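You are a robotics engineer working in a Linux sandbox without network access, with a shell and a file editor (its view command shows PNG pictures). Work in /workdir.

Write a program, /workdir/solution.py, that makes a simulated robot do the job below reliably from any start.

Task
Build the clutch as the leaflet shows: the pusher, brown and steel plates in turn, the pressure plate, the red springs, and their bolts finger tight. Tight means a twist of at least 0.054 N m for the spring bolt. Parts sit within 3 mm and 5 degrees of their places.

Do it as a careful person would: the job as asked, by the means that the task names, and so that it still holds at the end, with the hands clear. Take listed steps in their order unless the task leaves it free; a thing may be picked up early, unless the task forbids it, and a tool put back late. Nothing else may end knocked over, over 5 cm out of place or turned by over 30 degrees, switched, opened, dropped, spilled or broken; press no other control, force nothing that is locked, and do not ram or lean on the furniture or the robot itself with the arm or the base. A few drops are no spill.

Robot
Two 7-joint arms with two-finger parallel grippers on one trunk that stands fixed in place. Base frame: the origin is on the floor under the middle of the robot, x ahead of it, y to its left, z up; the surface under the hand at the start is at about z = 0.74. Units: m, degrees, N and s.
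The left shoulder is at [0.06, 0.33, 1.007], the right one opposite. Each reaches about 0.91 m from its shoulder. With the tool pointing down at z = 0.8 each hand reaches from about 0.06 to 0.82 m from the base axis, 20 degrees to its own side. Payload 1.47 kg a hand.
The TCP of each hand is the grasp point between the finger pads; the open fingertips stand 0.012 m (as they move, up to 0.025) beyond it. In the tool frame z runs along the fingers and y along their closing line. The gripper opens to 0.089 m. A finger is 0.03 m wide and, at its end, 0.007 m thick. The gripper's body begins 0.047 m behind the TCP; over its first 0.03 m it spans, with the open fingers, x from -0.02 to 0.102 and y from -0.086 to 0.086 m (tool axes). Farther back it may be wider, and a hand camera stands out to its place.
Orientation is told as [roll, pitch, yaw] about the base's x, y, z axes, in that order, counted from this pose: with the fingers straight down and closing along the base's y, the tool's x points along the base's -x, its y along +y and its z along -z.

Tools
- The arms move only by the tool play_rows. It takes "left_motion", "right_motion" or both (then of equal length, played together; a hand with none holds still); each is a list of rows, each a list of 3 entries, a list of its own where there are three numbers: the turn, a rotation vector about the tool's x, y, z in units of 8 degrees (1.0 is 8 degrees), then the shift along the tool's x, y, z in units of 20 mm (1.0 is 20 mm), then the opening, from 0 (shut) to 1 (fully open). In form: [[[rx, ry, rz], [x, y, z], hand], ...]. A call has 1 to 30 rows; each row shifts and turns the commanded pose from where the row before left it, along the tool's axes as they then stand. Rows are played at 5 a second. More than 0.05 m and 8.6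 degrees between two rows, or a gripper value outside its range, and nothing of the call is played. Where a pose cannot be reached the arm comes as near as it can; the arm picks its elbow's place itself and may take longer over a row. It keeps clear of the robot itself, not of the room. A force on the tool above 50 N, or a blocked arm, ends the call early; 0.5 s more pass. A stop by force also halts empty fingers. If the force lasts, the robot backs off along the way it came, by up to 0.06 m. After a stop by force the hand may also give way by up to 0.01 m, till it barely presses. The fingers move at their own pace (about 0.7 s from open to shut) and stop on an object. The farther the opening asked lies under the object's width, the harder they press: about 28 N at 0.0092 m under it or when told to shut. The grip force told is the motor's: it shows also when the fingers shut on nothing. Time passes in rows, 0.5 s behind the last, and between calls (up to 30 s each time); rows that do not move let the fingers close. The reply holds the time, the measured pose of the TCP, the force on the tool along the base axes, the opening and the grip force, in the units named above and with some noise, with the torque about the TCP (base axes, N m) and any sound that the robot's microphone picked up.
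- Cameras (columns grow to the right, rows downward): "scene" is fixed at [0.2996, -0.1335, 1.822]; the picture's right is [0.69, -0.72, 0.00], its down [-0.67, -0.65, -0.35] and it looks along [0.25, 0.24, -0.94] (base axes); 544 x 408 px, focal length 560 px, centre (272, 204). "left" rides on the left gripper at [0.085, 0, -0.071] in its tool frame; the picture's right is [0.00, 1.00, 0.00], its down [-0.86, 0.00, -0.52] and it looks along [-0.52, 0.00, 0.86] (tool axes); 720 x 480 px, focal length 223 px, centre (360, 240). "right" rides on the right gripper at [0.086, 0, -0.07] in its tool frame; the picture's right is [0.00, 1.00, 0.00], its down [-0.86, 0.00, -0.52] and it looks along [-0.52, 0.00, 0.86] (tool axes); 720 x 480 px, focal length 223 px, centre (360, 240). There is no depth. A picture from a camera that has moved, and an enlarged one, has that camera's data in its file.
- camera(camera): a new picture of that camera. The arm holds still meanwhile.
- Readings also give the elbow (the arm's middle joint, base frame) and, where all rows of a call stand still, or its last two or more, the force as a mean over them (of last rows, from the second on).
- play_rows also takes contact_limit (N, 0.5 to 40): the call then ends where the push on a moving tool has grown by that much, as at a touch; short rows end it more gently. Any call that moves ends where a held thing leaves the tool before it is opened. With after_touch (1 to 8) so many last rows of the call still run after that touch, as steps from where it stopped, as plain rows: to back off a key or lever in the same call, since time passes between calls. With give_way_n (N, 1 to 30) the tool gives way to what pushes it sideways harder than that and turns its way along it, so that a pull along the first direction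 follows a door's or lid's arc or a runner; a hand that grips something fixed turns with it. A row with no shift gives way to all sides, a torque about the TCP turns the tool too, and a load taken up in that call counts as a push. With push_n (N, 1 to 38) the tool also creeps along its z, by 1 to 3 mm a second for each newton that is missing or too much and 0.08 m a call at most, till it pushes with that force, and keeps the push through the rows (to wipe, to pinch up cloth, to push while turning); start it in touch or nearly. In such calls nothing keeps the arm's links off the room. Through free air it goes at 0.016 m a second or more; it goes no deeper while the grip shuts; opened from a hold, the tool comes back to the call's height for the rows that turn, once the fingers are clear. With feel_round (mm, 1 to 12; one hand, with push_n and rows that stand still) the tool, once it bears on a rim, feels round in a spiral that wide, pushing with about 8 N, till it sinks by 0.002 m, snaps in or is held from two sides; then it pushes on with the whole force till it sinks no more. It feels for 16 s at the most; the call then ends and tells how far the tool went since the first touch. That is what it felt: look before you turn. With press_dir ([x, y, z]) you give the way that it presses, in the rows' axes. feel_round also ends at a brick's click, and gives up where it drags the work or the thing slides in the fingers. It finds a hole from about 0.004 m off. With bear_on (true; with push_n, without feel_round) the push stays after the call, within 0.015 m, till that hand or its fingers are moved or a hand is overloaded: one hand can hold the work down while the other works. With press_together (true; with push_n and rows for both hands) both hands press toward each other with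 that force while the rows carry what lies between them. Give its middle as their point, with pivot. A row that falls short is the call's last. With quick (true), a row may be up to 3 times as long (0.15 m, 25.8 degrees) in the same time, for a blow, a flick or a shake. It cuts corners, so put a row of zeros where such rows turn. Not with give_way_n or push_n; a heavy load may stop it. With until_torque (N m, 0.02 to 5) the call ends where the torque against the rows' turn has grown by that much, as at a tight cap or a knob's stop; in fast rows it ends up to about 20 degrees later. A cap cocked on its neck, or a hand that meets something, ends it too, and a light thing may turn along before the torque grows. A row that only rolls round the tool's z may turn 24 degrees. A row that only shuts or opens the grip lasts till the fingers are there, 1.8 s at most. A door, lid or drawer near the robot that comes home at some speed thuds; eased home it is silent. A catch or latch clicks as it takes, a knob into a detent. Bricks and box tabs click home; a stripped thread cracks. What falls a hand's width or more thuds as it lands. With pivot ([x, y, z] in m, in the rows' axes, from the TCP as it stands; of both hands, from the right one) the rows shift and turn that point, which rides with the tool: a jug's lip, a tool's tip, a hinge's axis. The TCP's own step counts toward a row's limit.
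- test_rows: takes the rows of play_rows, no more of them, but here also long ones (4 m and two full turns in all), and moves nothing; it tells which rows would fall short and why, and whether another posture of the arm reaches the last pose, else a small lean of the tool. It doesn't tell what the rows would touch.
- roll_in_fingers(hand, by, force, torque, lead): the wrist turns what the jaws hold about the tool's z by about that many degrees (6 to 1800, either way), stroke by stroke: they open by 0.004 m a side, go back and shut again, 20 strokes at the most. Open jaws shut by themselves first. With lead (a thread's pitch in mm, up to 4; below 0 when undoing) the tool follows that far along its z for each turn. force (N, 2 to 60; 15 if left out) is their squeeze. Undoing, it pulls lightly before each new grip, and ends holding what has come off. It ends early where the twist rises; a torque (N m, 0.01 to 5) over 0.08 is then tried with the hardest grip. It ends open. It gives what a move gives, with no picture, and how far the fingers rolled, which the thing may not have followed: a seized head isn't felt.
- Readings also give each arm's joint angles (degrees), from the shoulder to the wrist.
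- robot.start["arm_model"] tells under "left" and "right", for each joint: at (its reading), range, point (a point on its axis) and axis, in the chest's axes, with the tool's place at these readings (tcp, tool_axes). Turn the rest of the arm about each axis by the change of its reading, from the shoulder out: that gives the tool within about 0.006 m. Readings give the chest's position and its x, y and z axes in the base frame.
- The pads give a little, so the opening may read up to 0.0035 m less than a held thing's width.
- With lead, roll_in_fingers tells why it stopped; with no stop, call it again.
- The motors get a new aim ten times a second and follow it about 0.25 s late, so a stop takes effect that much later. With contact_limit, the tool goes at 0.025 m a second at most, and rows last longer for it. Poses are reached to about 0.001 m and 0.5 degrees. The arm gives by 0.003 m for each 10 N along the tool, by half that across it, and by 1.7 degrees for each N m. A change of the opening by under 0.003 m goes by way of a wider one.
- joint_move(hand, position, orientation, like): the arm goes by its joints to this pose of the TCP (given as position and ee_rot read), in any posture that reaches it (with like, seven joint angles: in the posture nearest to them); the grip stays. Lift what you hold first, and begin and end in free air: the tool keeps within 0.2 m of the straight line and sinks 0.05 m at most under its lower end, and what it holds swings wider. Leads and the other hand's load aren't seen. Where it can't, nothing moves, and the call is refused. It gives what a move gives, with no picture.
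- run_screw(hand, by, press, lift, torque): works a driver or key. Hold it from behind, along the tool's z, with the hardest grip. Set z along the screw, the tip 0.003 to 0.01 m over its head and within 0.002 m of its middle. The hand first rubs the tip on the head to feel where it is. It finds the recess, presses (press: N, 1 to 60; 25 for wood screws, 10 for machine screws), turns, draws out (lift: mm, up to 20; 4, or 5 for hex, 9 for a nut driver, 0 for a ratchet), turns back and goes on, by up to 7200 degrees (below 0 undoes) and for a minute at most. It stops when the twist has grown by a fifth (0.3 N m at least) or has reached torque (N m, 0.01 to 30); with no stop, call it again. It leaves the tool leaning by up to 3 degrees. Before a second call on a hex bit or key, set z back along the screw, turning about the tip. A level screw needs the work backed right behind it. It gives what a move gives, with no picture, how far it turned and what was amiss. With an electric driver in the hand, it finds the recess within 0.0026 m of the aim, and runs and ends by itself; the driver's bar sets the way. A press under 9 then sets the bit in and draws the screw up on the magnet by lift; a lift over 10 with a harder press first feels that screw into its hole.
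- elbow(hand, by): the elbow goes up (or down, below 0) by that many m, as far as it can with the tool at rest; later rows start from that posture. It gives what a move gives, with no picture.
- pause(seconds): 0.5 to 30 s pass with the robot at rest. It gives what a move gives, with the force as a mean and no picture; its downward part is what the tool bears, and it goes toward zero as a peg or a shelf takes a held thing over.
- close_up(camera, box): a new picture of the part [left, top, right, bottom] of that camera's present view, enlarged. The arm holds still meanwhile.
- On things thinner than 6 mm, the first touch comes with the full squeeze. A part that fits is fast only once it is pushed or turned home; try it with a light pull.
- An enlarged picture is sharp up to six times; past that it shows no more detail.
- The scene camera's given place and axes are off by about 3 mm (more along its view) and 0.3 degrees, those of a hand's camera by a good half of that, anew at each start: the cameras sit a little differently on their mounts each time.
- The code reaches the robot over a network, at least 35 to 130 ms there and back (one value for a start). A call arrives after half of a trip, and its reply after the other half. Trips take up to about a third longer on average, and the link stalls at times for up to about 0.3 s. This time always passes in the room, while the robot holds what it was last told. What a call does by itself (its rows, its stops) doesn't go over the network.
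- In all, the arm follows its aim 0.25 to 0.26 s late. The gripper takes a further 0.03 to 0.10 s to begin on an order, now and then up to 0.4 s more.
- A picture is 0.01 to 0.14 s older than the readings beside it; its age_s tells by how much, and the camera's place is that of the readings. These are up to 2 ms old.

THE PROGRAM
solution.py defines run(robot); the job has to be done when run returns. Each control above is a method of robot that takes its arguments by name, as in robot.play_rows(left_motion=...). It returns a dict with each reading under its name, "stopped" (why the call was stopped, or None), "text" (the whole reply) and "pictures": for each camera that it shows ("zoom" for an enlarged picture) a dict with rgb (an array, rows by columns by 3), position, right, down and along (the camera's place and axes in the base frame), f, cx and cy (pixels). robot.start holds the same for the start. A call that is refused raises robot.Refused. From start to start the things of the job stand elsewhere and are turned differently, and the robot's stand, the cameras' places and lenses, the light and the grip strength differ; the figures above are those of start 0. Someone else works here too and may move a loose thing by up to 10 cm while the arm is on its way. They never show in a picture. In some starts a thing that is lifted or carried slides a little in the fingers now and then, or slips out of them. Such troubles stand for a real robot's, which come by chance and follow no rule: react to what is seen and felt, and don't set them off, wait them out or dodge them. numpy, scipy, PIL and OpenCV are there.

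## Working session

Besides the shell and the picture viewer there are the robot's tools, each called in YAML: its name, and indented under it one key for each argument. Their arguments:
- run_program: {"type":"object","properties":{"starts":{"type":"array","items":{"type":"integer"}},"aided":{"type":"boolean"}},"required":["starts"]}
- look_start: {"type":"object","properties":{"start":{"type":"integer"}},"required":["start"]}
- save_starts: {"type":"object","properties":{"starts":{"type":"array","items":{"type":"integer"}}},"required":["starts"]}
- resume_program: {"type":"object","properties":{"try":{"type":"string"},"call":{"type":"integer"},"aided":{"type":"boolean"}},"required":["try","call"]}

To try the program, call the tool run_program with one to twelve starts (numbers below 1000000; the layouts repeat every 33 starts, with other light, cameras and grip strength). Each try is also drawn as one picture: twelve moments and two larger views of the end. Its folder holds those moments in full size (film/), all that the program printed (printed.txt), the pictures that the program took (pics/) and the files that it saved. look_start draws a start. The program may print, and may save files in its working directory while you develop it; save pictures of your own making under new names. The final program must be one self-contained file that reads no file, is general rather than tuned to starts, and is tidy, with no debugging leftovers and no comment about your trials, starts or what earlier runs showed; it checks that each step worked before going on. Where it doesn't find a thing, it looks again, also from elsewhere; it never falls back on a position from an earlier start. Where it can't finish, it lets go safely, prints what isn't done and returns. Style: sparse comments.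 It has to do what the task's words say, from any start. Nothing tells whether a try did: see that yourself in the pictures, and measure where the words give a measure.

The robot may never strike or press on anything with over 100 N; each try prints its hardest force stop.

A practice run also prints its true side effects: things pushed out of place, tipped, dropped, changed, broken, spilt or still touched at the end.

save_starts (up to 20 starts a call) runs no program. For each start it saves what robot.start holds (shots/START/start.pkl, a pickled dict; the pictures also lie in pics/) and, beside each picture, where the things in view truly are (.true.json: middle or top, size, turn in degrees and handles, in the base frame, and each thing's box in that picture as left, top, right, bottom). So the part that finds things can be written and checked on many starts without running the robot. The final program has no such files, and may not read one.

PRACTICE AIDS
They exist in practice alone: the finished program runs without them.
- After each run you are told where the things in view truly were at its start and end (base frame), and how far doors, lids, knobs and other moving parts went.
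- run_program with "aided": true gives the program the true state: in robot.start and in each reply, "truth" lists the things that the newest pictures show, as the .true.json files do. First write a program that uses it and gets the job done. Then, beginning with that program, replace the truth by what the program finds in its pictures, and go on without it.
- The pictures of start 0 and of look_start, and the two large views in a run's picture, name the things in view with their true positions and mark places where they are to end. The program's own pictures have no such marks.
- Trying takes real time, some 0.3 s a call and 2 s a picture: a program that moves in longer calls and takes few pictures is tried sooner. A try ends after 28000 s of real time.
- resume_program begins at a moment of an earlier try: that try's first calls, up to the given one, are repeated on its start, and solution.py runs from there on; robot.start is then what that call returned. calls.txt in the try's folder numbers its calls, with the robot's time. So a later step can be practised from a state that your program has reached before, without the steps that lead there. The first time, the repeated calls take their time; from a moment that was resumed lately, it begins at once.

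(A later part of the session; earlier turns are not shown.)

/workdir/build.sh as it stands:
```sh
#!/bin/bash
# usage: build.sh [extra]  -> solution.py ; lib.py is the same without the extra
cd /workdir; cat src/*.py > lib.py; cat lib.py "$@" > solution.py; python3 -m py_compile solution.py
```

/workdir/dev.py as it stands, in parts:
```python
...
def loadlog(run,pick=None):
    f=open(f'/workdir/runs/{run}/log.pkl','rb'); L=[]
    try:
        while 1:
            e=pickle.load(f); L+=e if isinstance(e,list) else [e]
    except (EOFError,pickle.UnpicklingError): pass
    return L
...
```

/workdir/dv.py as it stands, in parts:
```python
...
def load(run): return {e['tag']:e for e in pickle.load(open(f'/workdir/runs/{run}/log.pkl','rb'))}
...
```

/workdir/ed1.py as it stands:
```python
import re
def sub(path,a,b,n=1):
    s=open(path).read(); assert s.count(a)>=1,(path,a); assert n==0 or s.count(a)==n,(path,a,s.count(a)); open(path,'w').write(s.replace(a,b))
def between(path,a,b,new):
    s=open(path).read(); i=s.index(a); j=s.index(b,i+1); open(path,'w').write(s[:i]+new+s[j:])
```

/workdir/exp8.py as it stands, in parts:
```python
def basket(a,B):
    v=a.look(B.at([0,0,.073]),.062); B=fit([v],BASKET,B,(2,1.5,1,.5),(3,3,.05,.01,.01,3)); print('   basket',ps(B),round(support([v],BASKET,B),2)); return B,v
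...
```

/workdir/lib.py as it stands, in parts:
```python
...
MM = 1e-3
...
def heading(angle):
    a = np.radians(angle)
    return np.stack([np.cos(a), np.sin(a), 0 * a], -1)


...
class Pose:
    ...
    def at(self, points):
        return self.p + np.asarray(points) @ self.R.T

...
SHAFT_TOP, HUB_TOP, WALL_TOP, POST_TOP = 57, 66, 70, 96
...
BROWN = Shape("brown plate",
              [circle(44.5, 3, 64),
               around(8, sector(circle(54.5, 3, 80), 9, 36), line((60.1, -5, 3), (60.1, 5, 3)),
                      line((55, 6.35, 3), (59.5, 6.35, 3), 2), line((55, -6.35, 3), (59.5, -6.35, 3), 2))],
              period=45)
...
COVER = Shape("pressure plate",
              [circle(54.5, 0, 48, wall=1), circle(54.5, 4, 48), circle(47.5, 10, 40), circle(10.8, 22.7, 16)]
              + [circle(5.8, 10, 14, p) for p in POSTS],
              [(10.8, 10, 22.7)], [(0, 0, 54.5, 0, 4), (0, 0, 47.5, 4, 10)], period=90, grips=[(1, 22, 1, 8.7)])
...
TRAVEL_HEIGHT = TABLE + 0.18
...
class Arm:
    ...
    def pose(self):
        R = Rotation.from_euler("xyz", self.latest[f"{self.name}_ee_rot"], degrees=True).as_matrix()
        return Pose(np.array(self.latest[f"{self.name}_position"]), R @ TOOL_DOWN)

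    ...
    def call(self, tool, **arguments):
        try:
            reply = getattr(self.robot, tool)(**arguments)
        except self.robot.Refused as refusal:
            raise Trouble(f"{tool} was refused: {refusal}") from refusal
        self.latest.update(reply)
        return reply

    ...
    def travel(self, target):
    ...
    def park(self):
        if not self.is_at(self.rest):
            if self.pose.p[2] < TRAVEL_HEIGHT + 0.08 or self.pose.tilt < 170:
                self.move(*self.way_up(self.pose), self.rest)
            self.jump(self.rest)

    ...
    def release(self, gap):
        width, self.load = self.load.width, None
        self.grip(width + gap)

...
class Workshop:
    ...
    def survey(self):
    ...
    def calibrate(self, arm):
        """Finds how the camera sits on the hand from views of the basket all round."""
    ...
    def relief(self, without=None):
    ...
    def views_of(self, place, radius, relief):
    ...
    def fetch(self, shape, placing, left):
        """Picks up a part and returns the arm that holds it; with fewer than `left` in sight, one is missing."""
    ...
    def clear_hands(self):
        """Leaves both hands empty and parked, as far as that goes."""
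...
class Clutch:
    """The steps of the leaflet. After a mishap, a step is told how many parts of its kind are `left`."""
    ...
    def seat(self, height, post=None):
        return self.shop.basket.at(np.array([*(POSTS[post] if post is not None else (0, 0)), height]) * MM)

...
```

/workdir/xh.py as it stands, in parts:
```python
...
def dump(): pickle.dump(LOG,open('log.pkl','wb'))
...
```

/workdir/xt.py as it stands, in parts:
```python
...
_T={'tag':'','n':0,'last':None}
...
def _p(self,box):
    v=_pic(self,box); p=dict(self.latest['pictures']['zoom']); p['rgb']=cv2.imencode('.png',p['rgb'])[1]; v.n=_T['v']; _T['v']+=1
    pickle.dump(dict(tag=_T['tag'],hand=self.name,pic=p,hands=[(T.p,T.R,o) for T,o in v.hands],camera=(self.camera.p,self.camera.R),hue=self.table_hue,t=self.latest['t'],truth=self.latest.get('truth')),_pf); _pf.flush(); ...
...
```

run_program:
  starts: [271,291,295,276,280]
  aided: true

```text
start 271: the program ran to its end; ended at 2865 s after 1177 calls; force stops 0; side effects: none; picture: runs/031_start271/film.png
truly, at the start (base frame, m): clutch basket middle [0.536, 0.101, 0.788], turned -89.0 degrees; friction plate middle [0.477, 0.44, 0.761], turned -90.0 degrees; friction plate middle [0.477, 0.3, 0.761], turned -81.0 degrees; friction plate middle [0.617, 0.44, 0.761], turned -104.0 degrees; friction plate middle [0.617, 0.3, 0.761], turned -85.0 degrees; steel plate middle [0.483, -0.077, 0.761], turned -83.0 degrees; steel plate middle [0.483, -0.217, 0.761], turned -94.0 degrees; steel plate middle [0.623, -0.077, 0.761], turned -78.0 degrees; pressure plate middle [0.623, -0.217, 0.771], turned -80.0 degrees; clutch pusher middle [0.755, -0.182, 0.751], turned 17.0 degrees; clutch spring middle [0.686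, 0.004, 0.752], turned -6.0 degrees; clutch spring middle [0.745, 0.278, 0.753], turned 173.0 degrees; clutch spring middle [0.412, 0.185, 0.753], turned -40.0 degrees; clutch spring middle [0.757, 0.181, 0.753], turned 180.0 degrees; spring bolt middle [0.669, 0.14, 0.76], turned 120.0 degrees; spring bolt middle [0.641, 0.216, 0.75], turned -48.0 degrees
truly, at the end (base frame, m): clutch basket middle [0.536, 0.101, 0.788], turned -89.0 degrees; friction plate middle [0.477, 0.44, 0.761], turned -90.0 degrees; friction plate middle [0.602, 0.105, 0.782], turned -101.0 degrees; friction plate middle [0.617, 0.44, 0.761], turned -104.0 degrees; friction plate middle [0.535, 0.101, 0.807], turned 2.0 degrees; steel plate middle [0.533, 0.101, 0.809], turned -87.0 degrees; steel plate middle [0.483, -0.217, 0.761], turned -94.0 degrees; steel plate middle [0.623, -0.077, 0.761], turned -78.0 degrees; pressure plate middle [0.357, 0.167, 0.752], turned -116.0 degrees; clutch pusher middle [0.755, -0.182, 0.751], turned 17.0 degrees; clutch spring middle [0.686, 0.004, 0.752], turned -6.0 degrees; clutch spring middle [0.745, 0.278, 0.753], turned 173.0 degrees; clutch spring middle [0.415, 0.218, 0.748], turned -100.0 degrees; clutch spring middle [0.757, 0.181, 0.753], turned 180.0 degrees; spring bolt middle [0.698, 0.146, 0.758], turned 100.0 degrees; spring bolt middle [0.641, 0.216, 0.75], turned -48.0 degrees
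Trouble with the brown plate: dev drop brown plate 7.928625663496345 -50.16412345979938
Trouble with the brown plate: the brown plate is no longer where it was
Trouble with the brown plate: the brown plate is no longer where it was
Trouble with the brown plate: the brown plate is no longer where it was
Trouble with the brown plate: the brown plate does not lie flat in the basket
Trouble with the brown plate: the brown plate was caught in the basket
Trouble with the steel plate: dev drop steel plate -2.6987391691990124 25.07638042156705
Trouble with the steel plate: the steel plate does not lie flat in the basket
Trouble with the steel plate: the fingers did not shut on the steel plate
Trouble with the steel plate: the steel plate was caught in the basket
Trouble with the steel plate: the steel plate was caught in the basket
Trouble with the steel plate: the steel plate was caught in the basket
Trouble with the steel plate: the steel plate was caught in the basket
Trouble with the steel plate: the steel plate was caught in the basket
Trouble with the cover: dev drop pressure plate 16.43474703014227 43.766938719455695
Trouble with the cover: the fingers did not shut on the pressure plate
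Trouble with the cover: the fingers did not shut on the pressure plate
Trouble with the cover: the fingers did not shut on the pressure plate
Trouble with the cover: the fingers did not shut on the pressure plate
Trouble with the cover: no pressure plate could be found and reached
Trouble with the cover: the fingers did not shut on the pressure plate
Trouble with the cover: no pressure plate could be found and reached

start 291: the program ran to its end; ended at 1141 s after 556 calls; force stops 0; side effects: none; picture: runs/031_start291/film.png
truly, at the start (base frame, m): clutch basket middle [0.464, 0.044, 0.788], turned -7.0 degrees; friction plate middle [0.51, 0.447, 0.761], turned -99.0 degrees; friction plate middle [0.488, 0.309, 0.761], turned -90.0 degrees; friction plate middle [0.648, 0.426, 0.761], turned -113.0 degrees; friction plate middle [0.627, 0.288, 0.761], turned -94.0 degrees; steel plate middle [0.504, -0.126, 0.761], turned -87.0 degrees; steel plate middle [0.496, -0.265, 0.761], turned -98.0 degrees; steel plate middle [0.644, -0.134, 0.761], turned -82.0 degrees; pressure plate middle [0.635, -0.274, 0.771], turned -84.0 degrees; clutch pusher middle [0.672, 0.126, 0.758], turned -17.0 degrees; clutch spring middle [0.604, 0.108, 0.748], turned 87.0 degrees; clutch spring middle [0.799, -0.2, 0.753], turned 109.0 degrees; clutch spring middle [0.613, -0.036, 0.748], turned -41.0 degrees; clutch spring middle [0.628, 0.167, 0.748], turned 4.0 degrees; spring bolt middle [0.774, 0.058, 0.75], turned -120.0 degrees; spring bolt middle [0.752, 0.143, 0.752], turned 133.0 degrees
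truly, at the end (base frame, m): clutch basket middle [0.464, 0.044, 0.788], turned -7.0 degrees; friction plate middle [0.51, 0.447, 0.761], turned -99.0 degrees; friction plate middle [0.463, 0.045, 0.785], turned -52.0 degrees; friction plate middle [0.648, 0.426, 0.761], turned -113.0 degrees; friction plate middle [0.627, 0.288, 0.761], turned -94.0 degrees; steel plate middle [0.464, 0.044, 0.788], turned -36.0 degrees; steel plate middle [0.496, -0.265, 0.761], turned -98.0 degrees; steel plate middle [0.644, -0.134, 0.761], turned -82.0 degrees; pressure plate middle [0.504, -0.126, 0.771], turned -110.0 degrees; clutch pusher middle [0.672, 0.126, 0.758], turned -17.0 degrees; clutch spring middle [0.604, 0.108, 0.748], turned 87.0 degrees; clutch spring middle [0.799, -0.2, 0.753], turned 109.0 degrees; clutch spring middle [0.613, -0.036, 0.748], turned -41.0 degrees; clutch spring middle [0.628, 0.167, 0.748], turned 4.0 degrees; spring bolt middle [0.55, 0.166, 0.747], turned -56.0 degrees; spring bolt middle [0.752, 0.143, 0.752], turned 133.0 degrees
Trouble with the brown plate: dev drop brown plate 47.210965457783615 18.711279069157708
Trouble with the steel plate: dev drop steel plate 0.29047588559243537 35.98488715239206
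Trouble with the steel plate: the steel plate is no longer where it was
Trouble with the cover: dev drop pressure plate -67.77797095244354 2.936217717944542
Trouble with the cover: dev drop pressure plate -8.085888352372379 23.499134873145078

start 295: the program ran to its end; ended at 2563 s after 1078 calls; force stops 0; side effects: none; picture: runs/031_start295/film.png
truly, at the start (base frame, m): clutch basket middle [0.528, 0.06, 0.788], turned -90.0 degrees; friction plate middle [0.523, 0.385, 0.761], turned -90.0 degrees; friction plate middle [0.523, 0.245, 0.761], turned -81.0 degrees; friction plate middle [0.663, 0.385, 0.761], turned -104.0 degrees; friction plate middle [0.663, 0.245, 0.761], turned -85.0 degrees; steel plate middle [0.519, -0.135, 0.761], turned -83.0 degrees; steel plate middle [0.521, -0.275, 0.761], turned -94.0 degrees; steel plate middle [0.659, -0.133, 0.761], turned -78.0 degrees; pressure plate middle [0.661, -0.273, 0.771], turned -80.0 degrees; clutch pusher middle [0.755, 0.096, 0.747], turned 3.0 degrees; clutch spring middle [0.78, 0.302, 0.753], turned -12.0 degrees; clutch spring middle [0.787, -0.184, 0.753], turned 53.0 degrees; clutch spring middle [0.671, 0.052, 0.761], turned 85.0 degrees; clutch spring middle [0.642, 0.012, 0.761], turned -49.0 degrees; spring bolt middle [0.659, 0.112, 0.76], turned -22.0 degrees; spring bolt middle [0.426, 0.156, 0.752], turned 12.0 degrees
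truly, at the end (base frame, m): clutch basket middle [0.528, 0.06, 0.788], turned -90.0 degrees; friction plate middle [0.53, 0.059, 0.806], turned -91.0 degrees; friction plate middle [0.48, 0.13, 0.781], turned -98.0 degrees; friction plate middle [0.522, 0.245, 0.761], turned 158.0 degrees; friction plate middle [0.53, 0.06, 0.803], turned 1.0 degrees; steel plate middle [0.507, 0.043, 0.82], turned -70.0 degrees; steel plate middle [0.521, -0.275, 0.761], turned -94.0 degrees; steel plate middle [0.659, -0.133, 0.761], turned -78.0 degrees; pressure plate middle [0.518, -0.135, 0.771], turned -112.0 degrees; clutch pusher middle [0.755, 0.096, 0.747], turned 3.0 degrees; clutch spring middle [0.78, 0.302, 0.753], turned -12.0 degrees; clutch spring middle [0.787, -0.184, 0.753], turned 53.0 degrees; clutch spring middle [0.671, 0.052, 0.761], turned 85.0 degrees; clutch spring middle [0.642, 0.012, 0.761], turned -49.0 degrees; spring bolt middle [0.659, 0.112, 0.76], turned -22.0 degrees; spring bolt middle [0.426, 0.156, 0.752], turned 12.0 degrees
Trouble with the brown plate: dev drop brown plate 58.232474650652044 38.65186556615436
Trouble with the brown plate: the brown plate does not lie flat in the basket
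Trouble with the brown plate: the brown plate is no longer where it was
Trouble with the brown plate: the brown plate does not go into the basket
Trouble with the brown plate: the brown plate is no longer where it was
Trouble with the brown plate: the brown plate is no longer where it was
Trouble with the brown plate: the brown plate does not lie flat in the basket
Trouble with the brown plate: the brown plate does not go into the basket
Trouble with the steel plate: dev drop steel plate -11.96972205857423 15.185394885659521
Trouble with the steel plate: the fingers met something beside the steel plate
Trouble with the steel plate: the fingers met something beside the steel plate
Trouble with the steel plate: the fingers met something beside the steel plate
Trouble with the steel plate: the fingers met something beside the steel plate
Trouble with the steel plate: the fingers met something beside the steel plate
Trouble with the steel plate: the fingers met something beside the steel plate
Trouble with the steel plate: the fingers met something beside the steel plate
Trouble with the cover: dev drop pressure plate -17.07035627316869 76.5618003342203
Trouble with the cover: dev drop pressure plate -27.291905641785387 -32.88101838371334

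start 276: the program ran to its end; ended at 2706 s after 1152 calls; force stops 0; side effects: none; picture: runs/031_start276/film.png
truly, at the start (base frame, m): clutch basket middle [0.49, 0.069, 0.788], turned 174.0 degrees; friction plate middle [0.451, 0.393, 0.761], turned -88.0 degrees; friction plate middle [0.455, 0.253, 0.761], turned -79.0 degrees; friction plate middle [0.591, 0.397, 0.761], turned -102.0 degrees; friction plate middle [0.595, 0.257, 0.761], turned -83.0 degrees; steel plate middle [0.494, -0.14, 0.761], turned -78.0 degrees; steel plate middle [0.505, -0.279, 0.761], turned -89.0 degrees; steel plate middle [0.633, -0.129, 0.761], turned -73.0 degrees; pressure plate middle [0.644, -0.268, 0.771], turned -75.0 degrees; clutch pusher middle [0.626, 0.035, 0.751], turned 108.0 degrees; clutch spring middle [0.621, -0.035, 0.748], turned -45.0 degrees; clutch spring middle [0.747, -0.103, 0.753], turned 11.0 degrees; clutch spring middle [0.672, 0.04, 0.761], turned 90.0 degrees; clutch spring middle [0.752, 0.054, 0.753], turned -69.0 degrees; spring bolt middle [0.716, 0.122, 0.764], turned 90.0 degrees; spring bolt middle [0.61, 0.146, 0.752], turned -130.0 degrees
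truly, at the end (base frame, m): clutch basket middle [0.49, 0.069, 0.788], turned 174.0 degrees; friction plate middle [0.488, 0.071, 0.81], turned 175.0 degrees; friction plate middle [0.462, 0.249, 0.761], turned -88.0 degrees; friction plate middle [0.593, 0.258, 0.761], turned 158.0 degrees; friction plate middle [0.492, 0.021, 0.802], turned -98.0 degrees; steel plate middle [0.463, -0.152, 0.759], turned -172.0 degrees; steel plate middle [0.505, -0.279, 0.761], turned -89.0 degrees; steel plate middle [0.633, -0.129, 0.761], turned -73.0 degrees; pressure plate middle [0.409, 0.185, 0.76], turned 149.0 degrees; clutch pusher middle [0.626, 0.035, 0.751], turned 108.0 degrees; clutch spring middle [0.621, -0.035, 0.748], turned -45.0 degrees; clutch spring middle [0.747, -0.103, 0.753], turned 11.0 degrees; clutch spring middle [0.672, 0.04, 0.761], turned 90.0 degrees; clutch spring middle [0.752, 0.054, 0.753], turned -69.0 degrees; spring bolt middle [0.716, 0.122, 0.764], turned 90.0 degrees; spring bolt middle [0.61, 0.146, 0.752], turned -130.0 degrees
Trouble with the brown plate: dev drop brown plate -13.241632680175716 30.682094451885884
Trouble with the brown plate: the brown plate is no longer where it was
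Trouble with the brown plate: the brown plate does not lie flat in the basket
Trouble with the brown plate: the brown plate does not go into the basket
Trouble with the steel plate: dev drop steel plate 43.07830377061416 -25.11229568560531
Trouble with the steel plate: the steel plate does not go into the basket
Trouble with the steel plate: the steel plate was caught in the basket
Trouble with the steel plate: the steel plate does not lie flat in the basket
Trouble with the steel plate: the steel plate was caught in the basket
Trouble with the steel plate: the fingers met something beside the steel plate
Trouble with the steel plate: the fingers met something beside the steel plate
Trouble with the steel plate: the steel plate left the left hand
Trouble with the cover: dev drop pressure plate 35.95065637548112 -51.36107722506613
Trouble with the cover: the fingers did not shut on the pressure plate
Trouble with the cover: no pressure plate could be found and reached
Trouble with the cover: the fingers did not shut on the pressure plate
Trouble with the cover: the fingers did not shut on the pressure plate
Trouble with the cover: the fingers did not shut on the pressure plate
Trouble with the cover: no pressure plate could be found and reached
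Trouble with the cover: the fingers did not shut on the pressure plate

start 280: the program ran to its end; ended at 2448 s after 1031 calls; force stops 0; side effects: none; picture: runs/031_start280/film.png
truly, at the start (base frame, m): clutch basket middle [0.487, 0.013, 0.788], turned -88.0 degrees; friction plate middle [0.502, 0.366, 0.761], turned -88.0 degrees; friction plate middle [0.506, 0.226, 0.761], turned -79.0 degrees; friction plate middle [0.642, 0.369, 0.761], turned -102.0 degrees; friction plate middle [0.646, 0.23, 0.761], turned -83.0 degrees; steel plate middle [0.552, -0.183, 0.761], turned -86.0 degrees; steel plate middle [0.546, -0.322, 0.761], turned -97.0 degrees; steel plate middle [0.692, -0.189, 0.761], turned -81.0 degrees; pressure plate middle [0.686, -0.329, 0.771], turned -83.0 degrees; clutch pusher middle [0.758, -0.086, 0.751], turned 109.0 degrees; clutch spring middle [0.651, 0.05, 0.761], turned 45.0 degrees; clutch spring middle [0.6, 0.084, 0.753], turned -8.0 degrees; clutch spring middle [0.672, -0.01, 0.761], turned 90.0 degrees; clutch spring middle [0.757, 0.144, 0.753], turned 74.0 degrees; spring bolt middle [0.757, -0.005, 0.752], turned 116.0 degrees; spring bolt middle [0.716, 0.031, 0.764], turned 90.0 degrees
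truly, at the end (base frame, m): clutch basket middle [0.487, 0.013, 0.788], turned -88.0 degrees; friction plate middle [0.502, 0.366, 0.761], turned -88.0 degrees; friction plate middle [0.401, 0.036, 0.777], turned -107.0 degrees; friction plate middle [0.642, 0.369, 0.761], turned -102.0 degrees; friction plate middle [0.488, 0.013, 0.8], turned 3.0 degrees; steel plate middle [0.49, 0.013, 0.803], turned -151.0 degrees; steel plate middle [0.546, -0.322, 0.761], turned -97.0 degrees; steel plate middle [0.692, -0.189, 0.761], turned -81.0 degrees; pressure plate middle [0.622, 0.127, 0.752], turned -49.0 degrees; clutch pusher middle [0.758, -0.086, 0.751], turned 109.0 degrees; clutch spring middle [0.659, 0.045, 0.761], turned 41.0 degrees; clutch spring middle [0.613, 0.038, 0.748], turned -136.0 degrees; clutch spring middle [0.673, -0.01, 0.761], turned 89.0 degrees; clutch spring middle [0.757, 0.144, 0.753], turned 74.0 degrees; spring bolt middle [0.442, -0.116, 0.75], turned 112.0 degrees; spring bolt middle [0.717, 0.031, 0.764], turned 89.0 degrees
Trouble with the far bolt: no bolt could be found and reached
Trouble with the brown plate: dev drop brown plate 23.121964375917504 33.33663540465517
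Trouble with the brown plate: the brown plate does not lie flat in the basket
Trouble with the brown plate: the brown plate was caught in the basket
Trouble with the steel plate: dev drop steel plate -7.489798430520853 -62.948105552534834
Trouble with the steel plate: the steel plate does not lie flat in the basket
Trouble with the steel plate: the steel plate was caught in the basket
Trouble with the steel plate: the steel plate was caught in the basket
Trouble with the steel plate: the steel plate was caught in the basket
Trouble with the steel plate: the steel plate was caught in the basket
Trouble with the steel plate: the steel plate was caught in the basket
Trouble with the steel plate: the steel plate was caught in the basket
Trouble with the cover: dev drop pressure plate 33.49710290240873 -40.81761629440708
Trouble with the cover: the fingers did not shut on the pressure plate
Trouble with the cover: the fingers did not shut on the pressure plate
Trouble with the cover: the fingers did not shut on the pressure plate
Trouble with the cover: the fingers did not shut on the pressure plate
Trouble with the cover: the fingers did not shut on the pressure plate
Trouble with the cover: the fingers did not shut on the pressure plate
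Trouble with the cover: the fingers did not shut on the pressure plate
```

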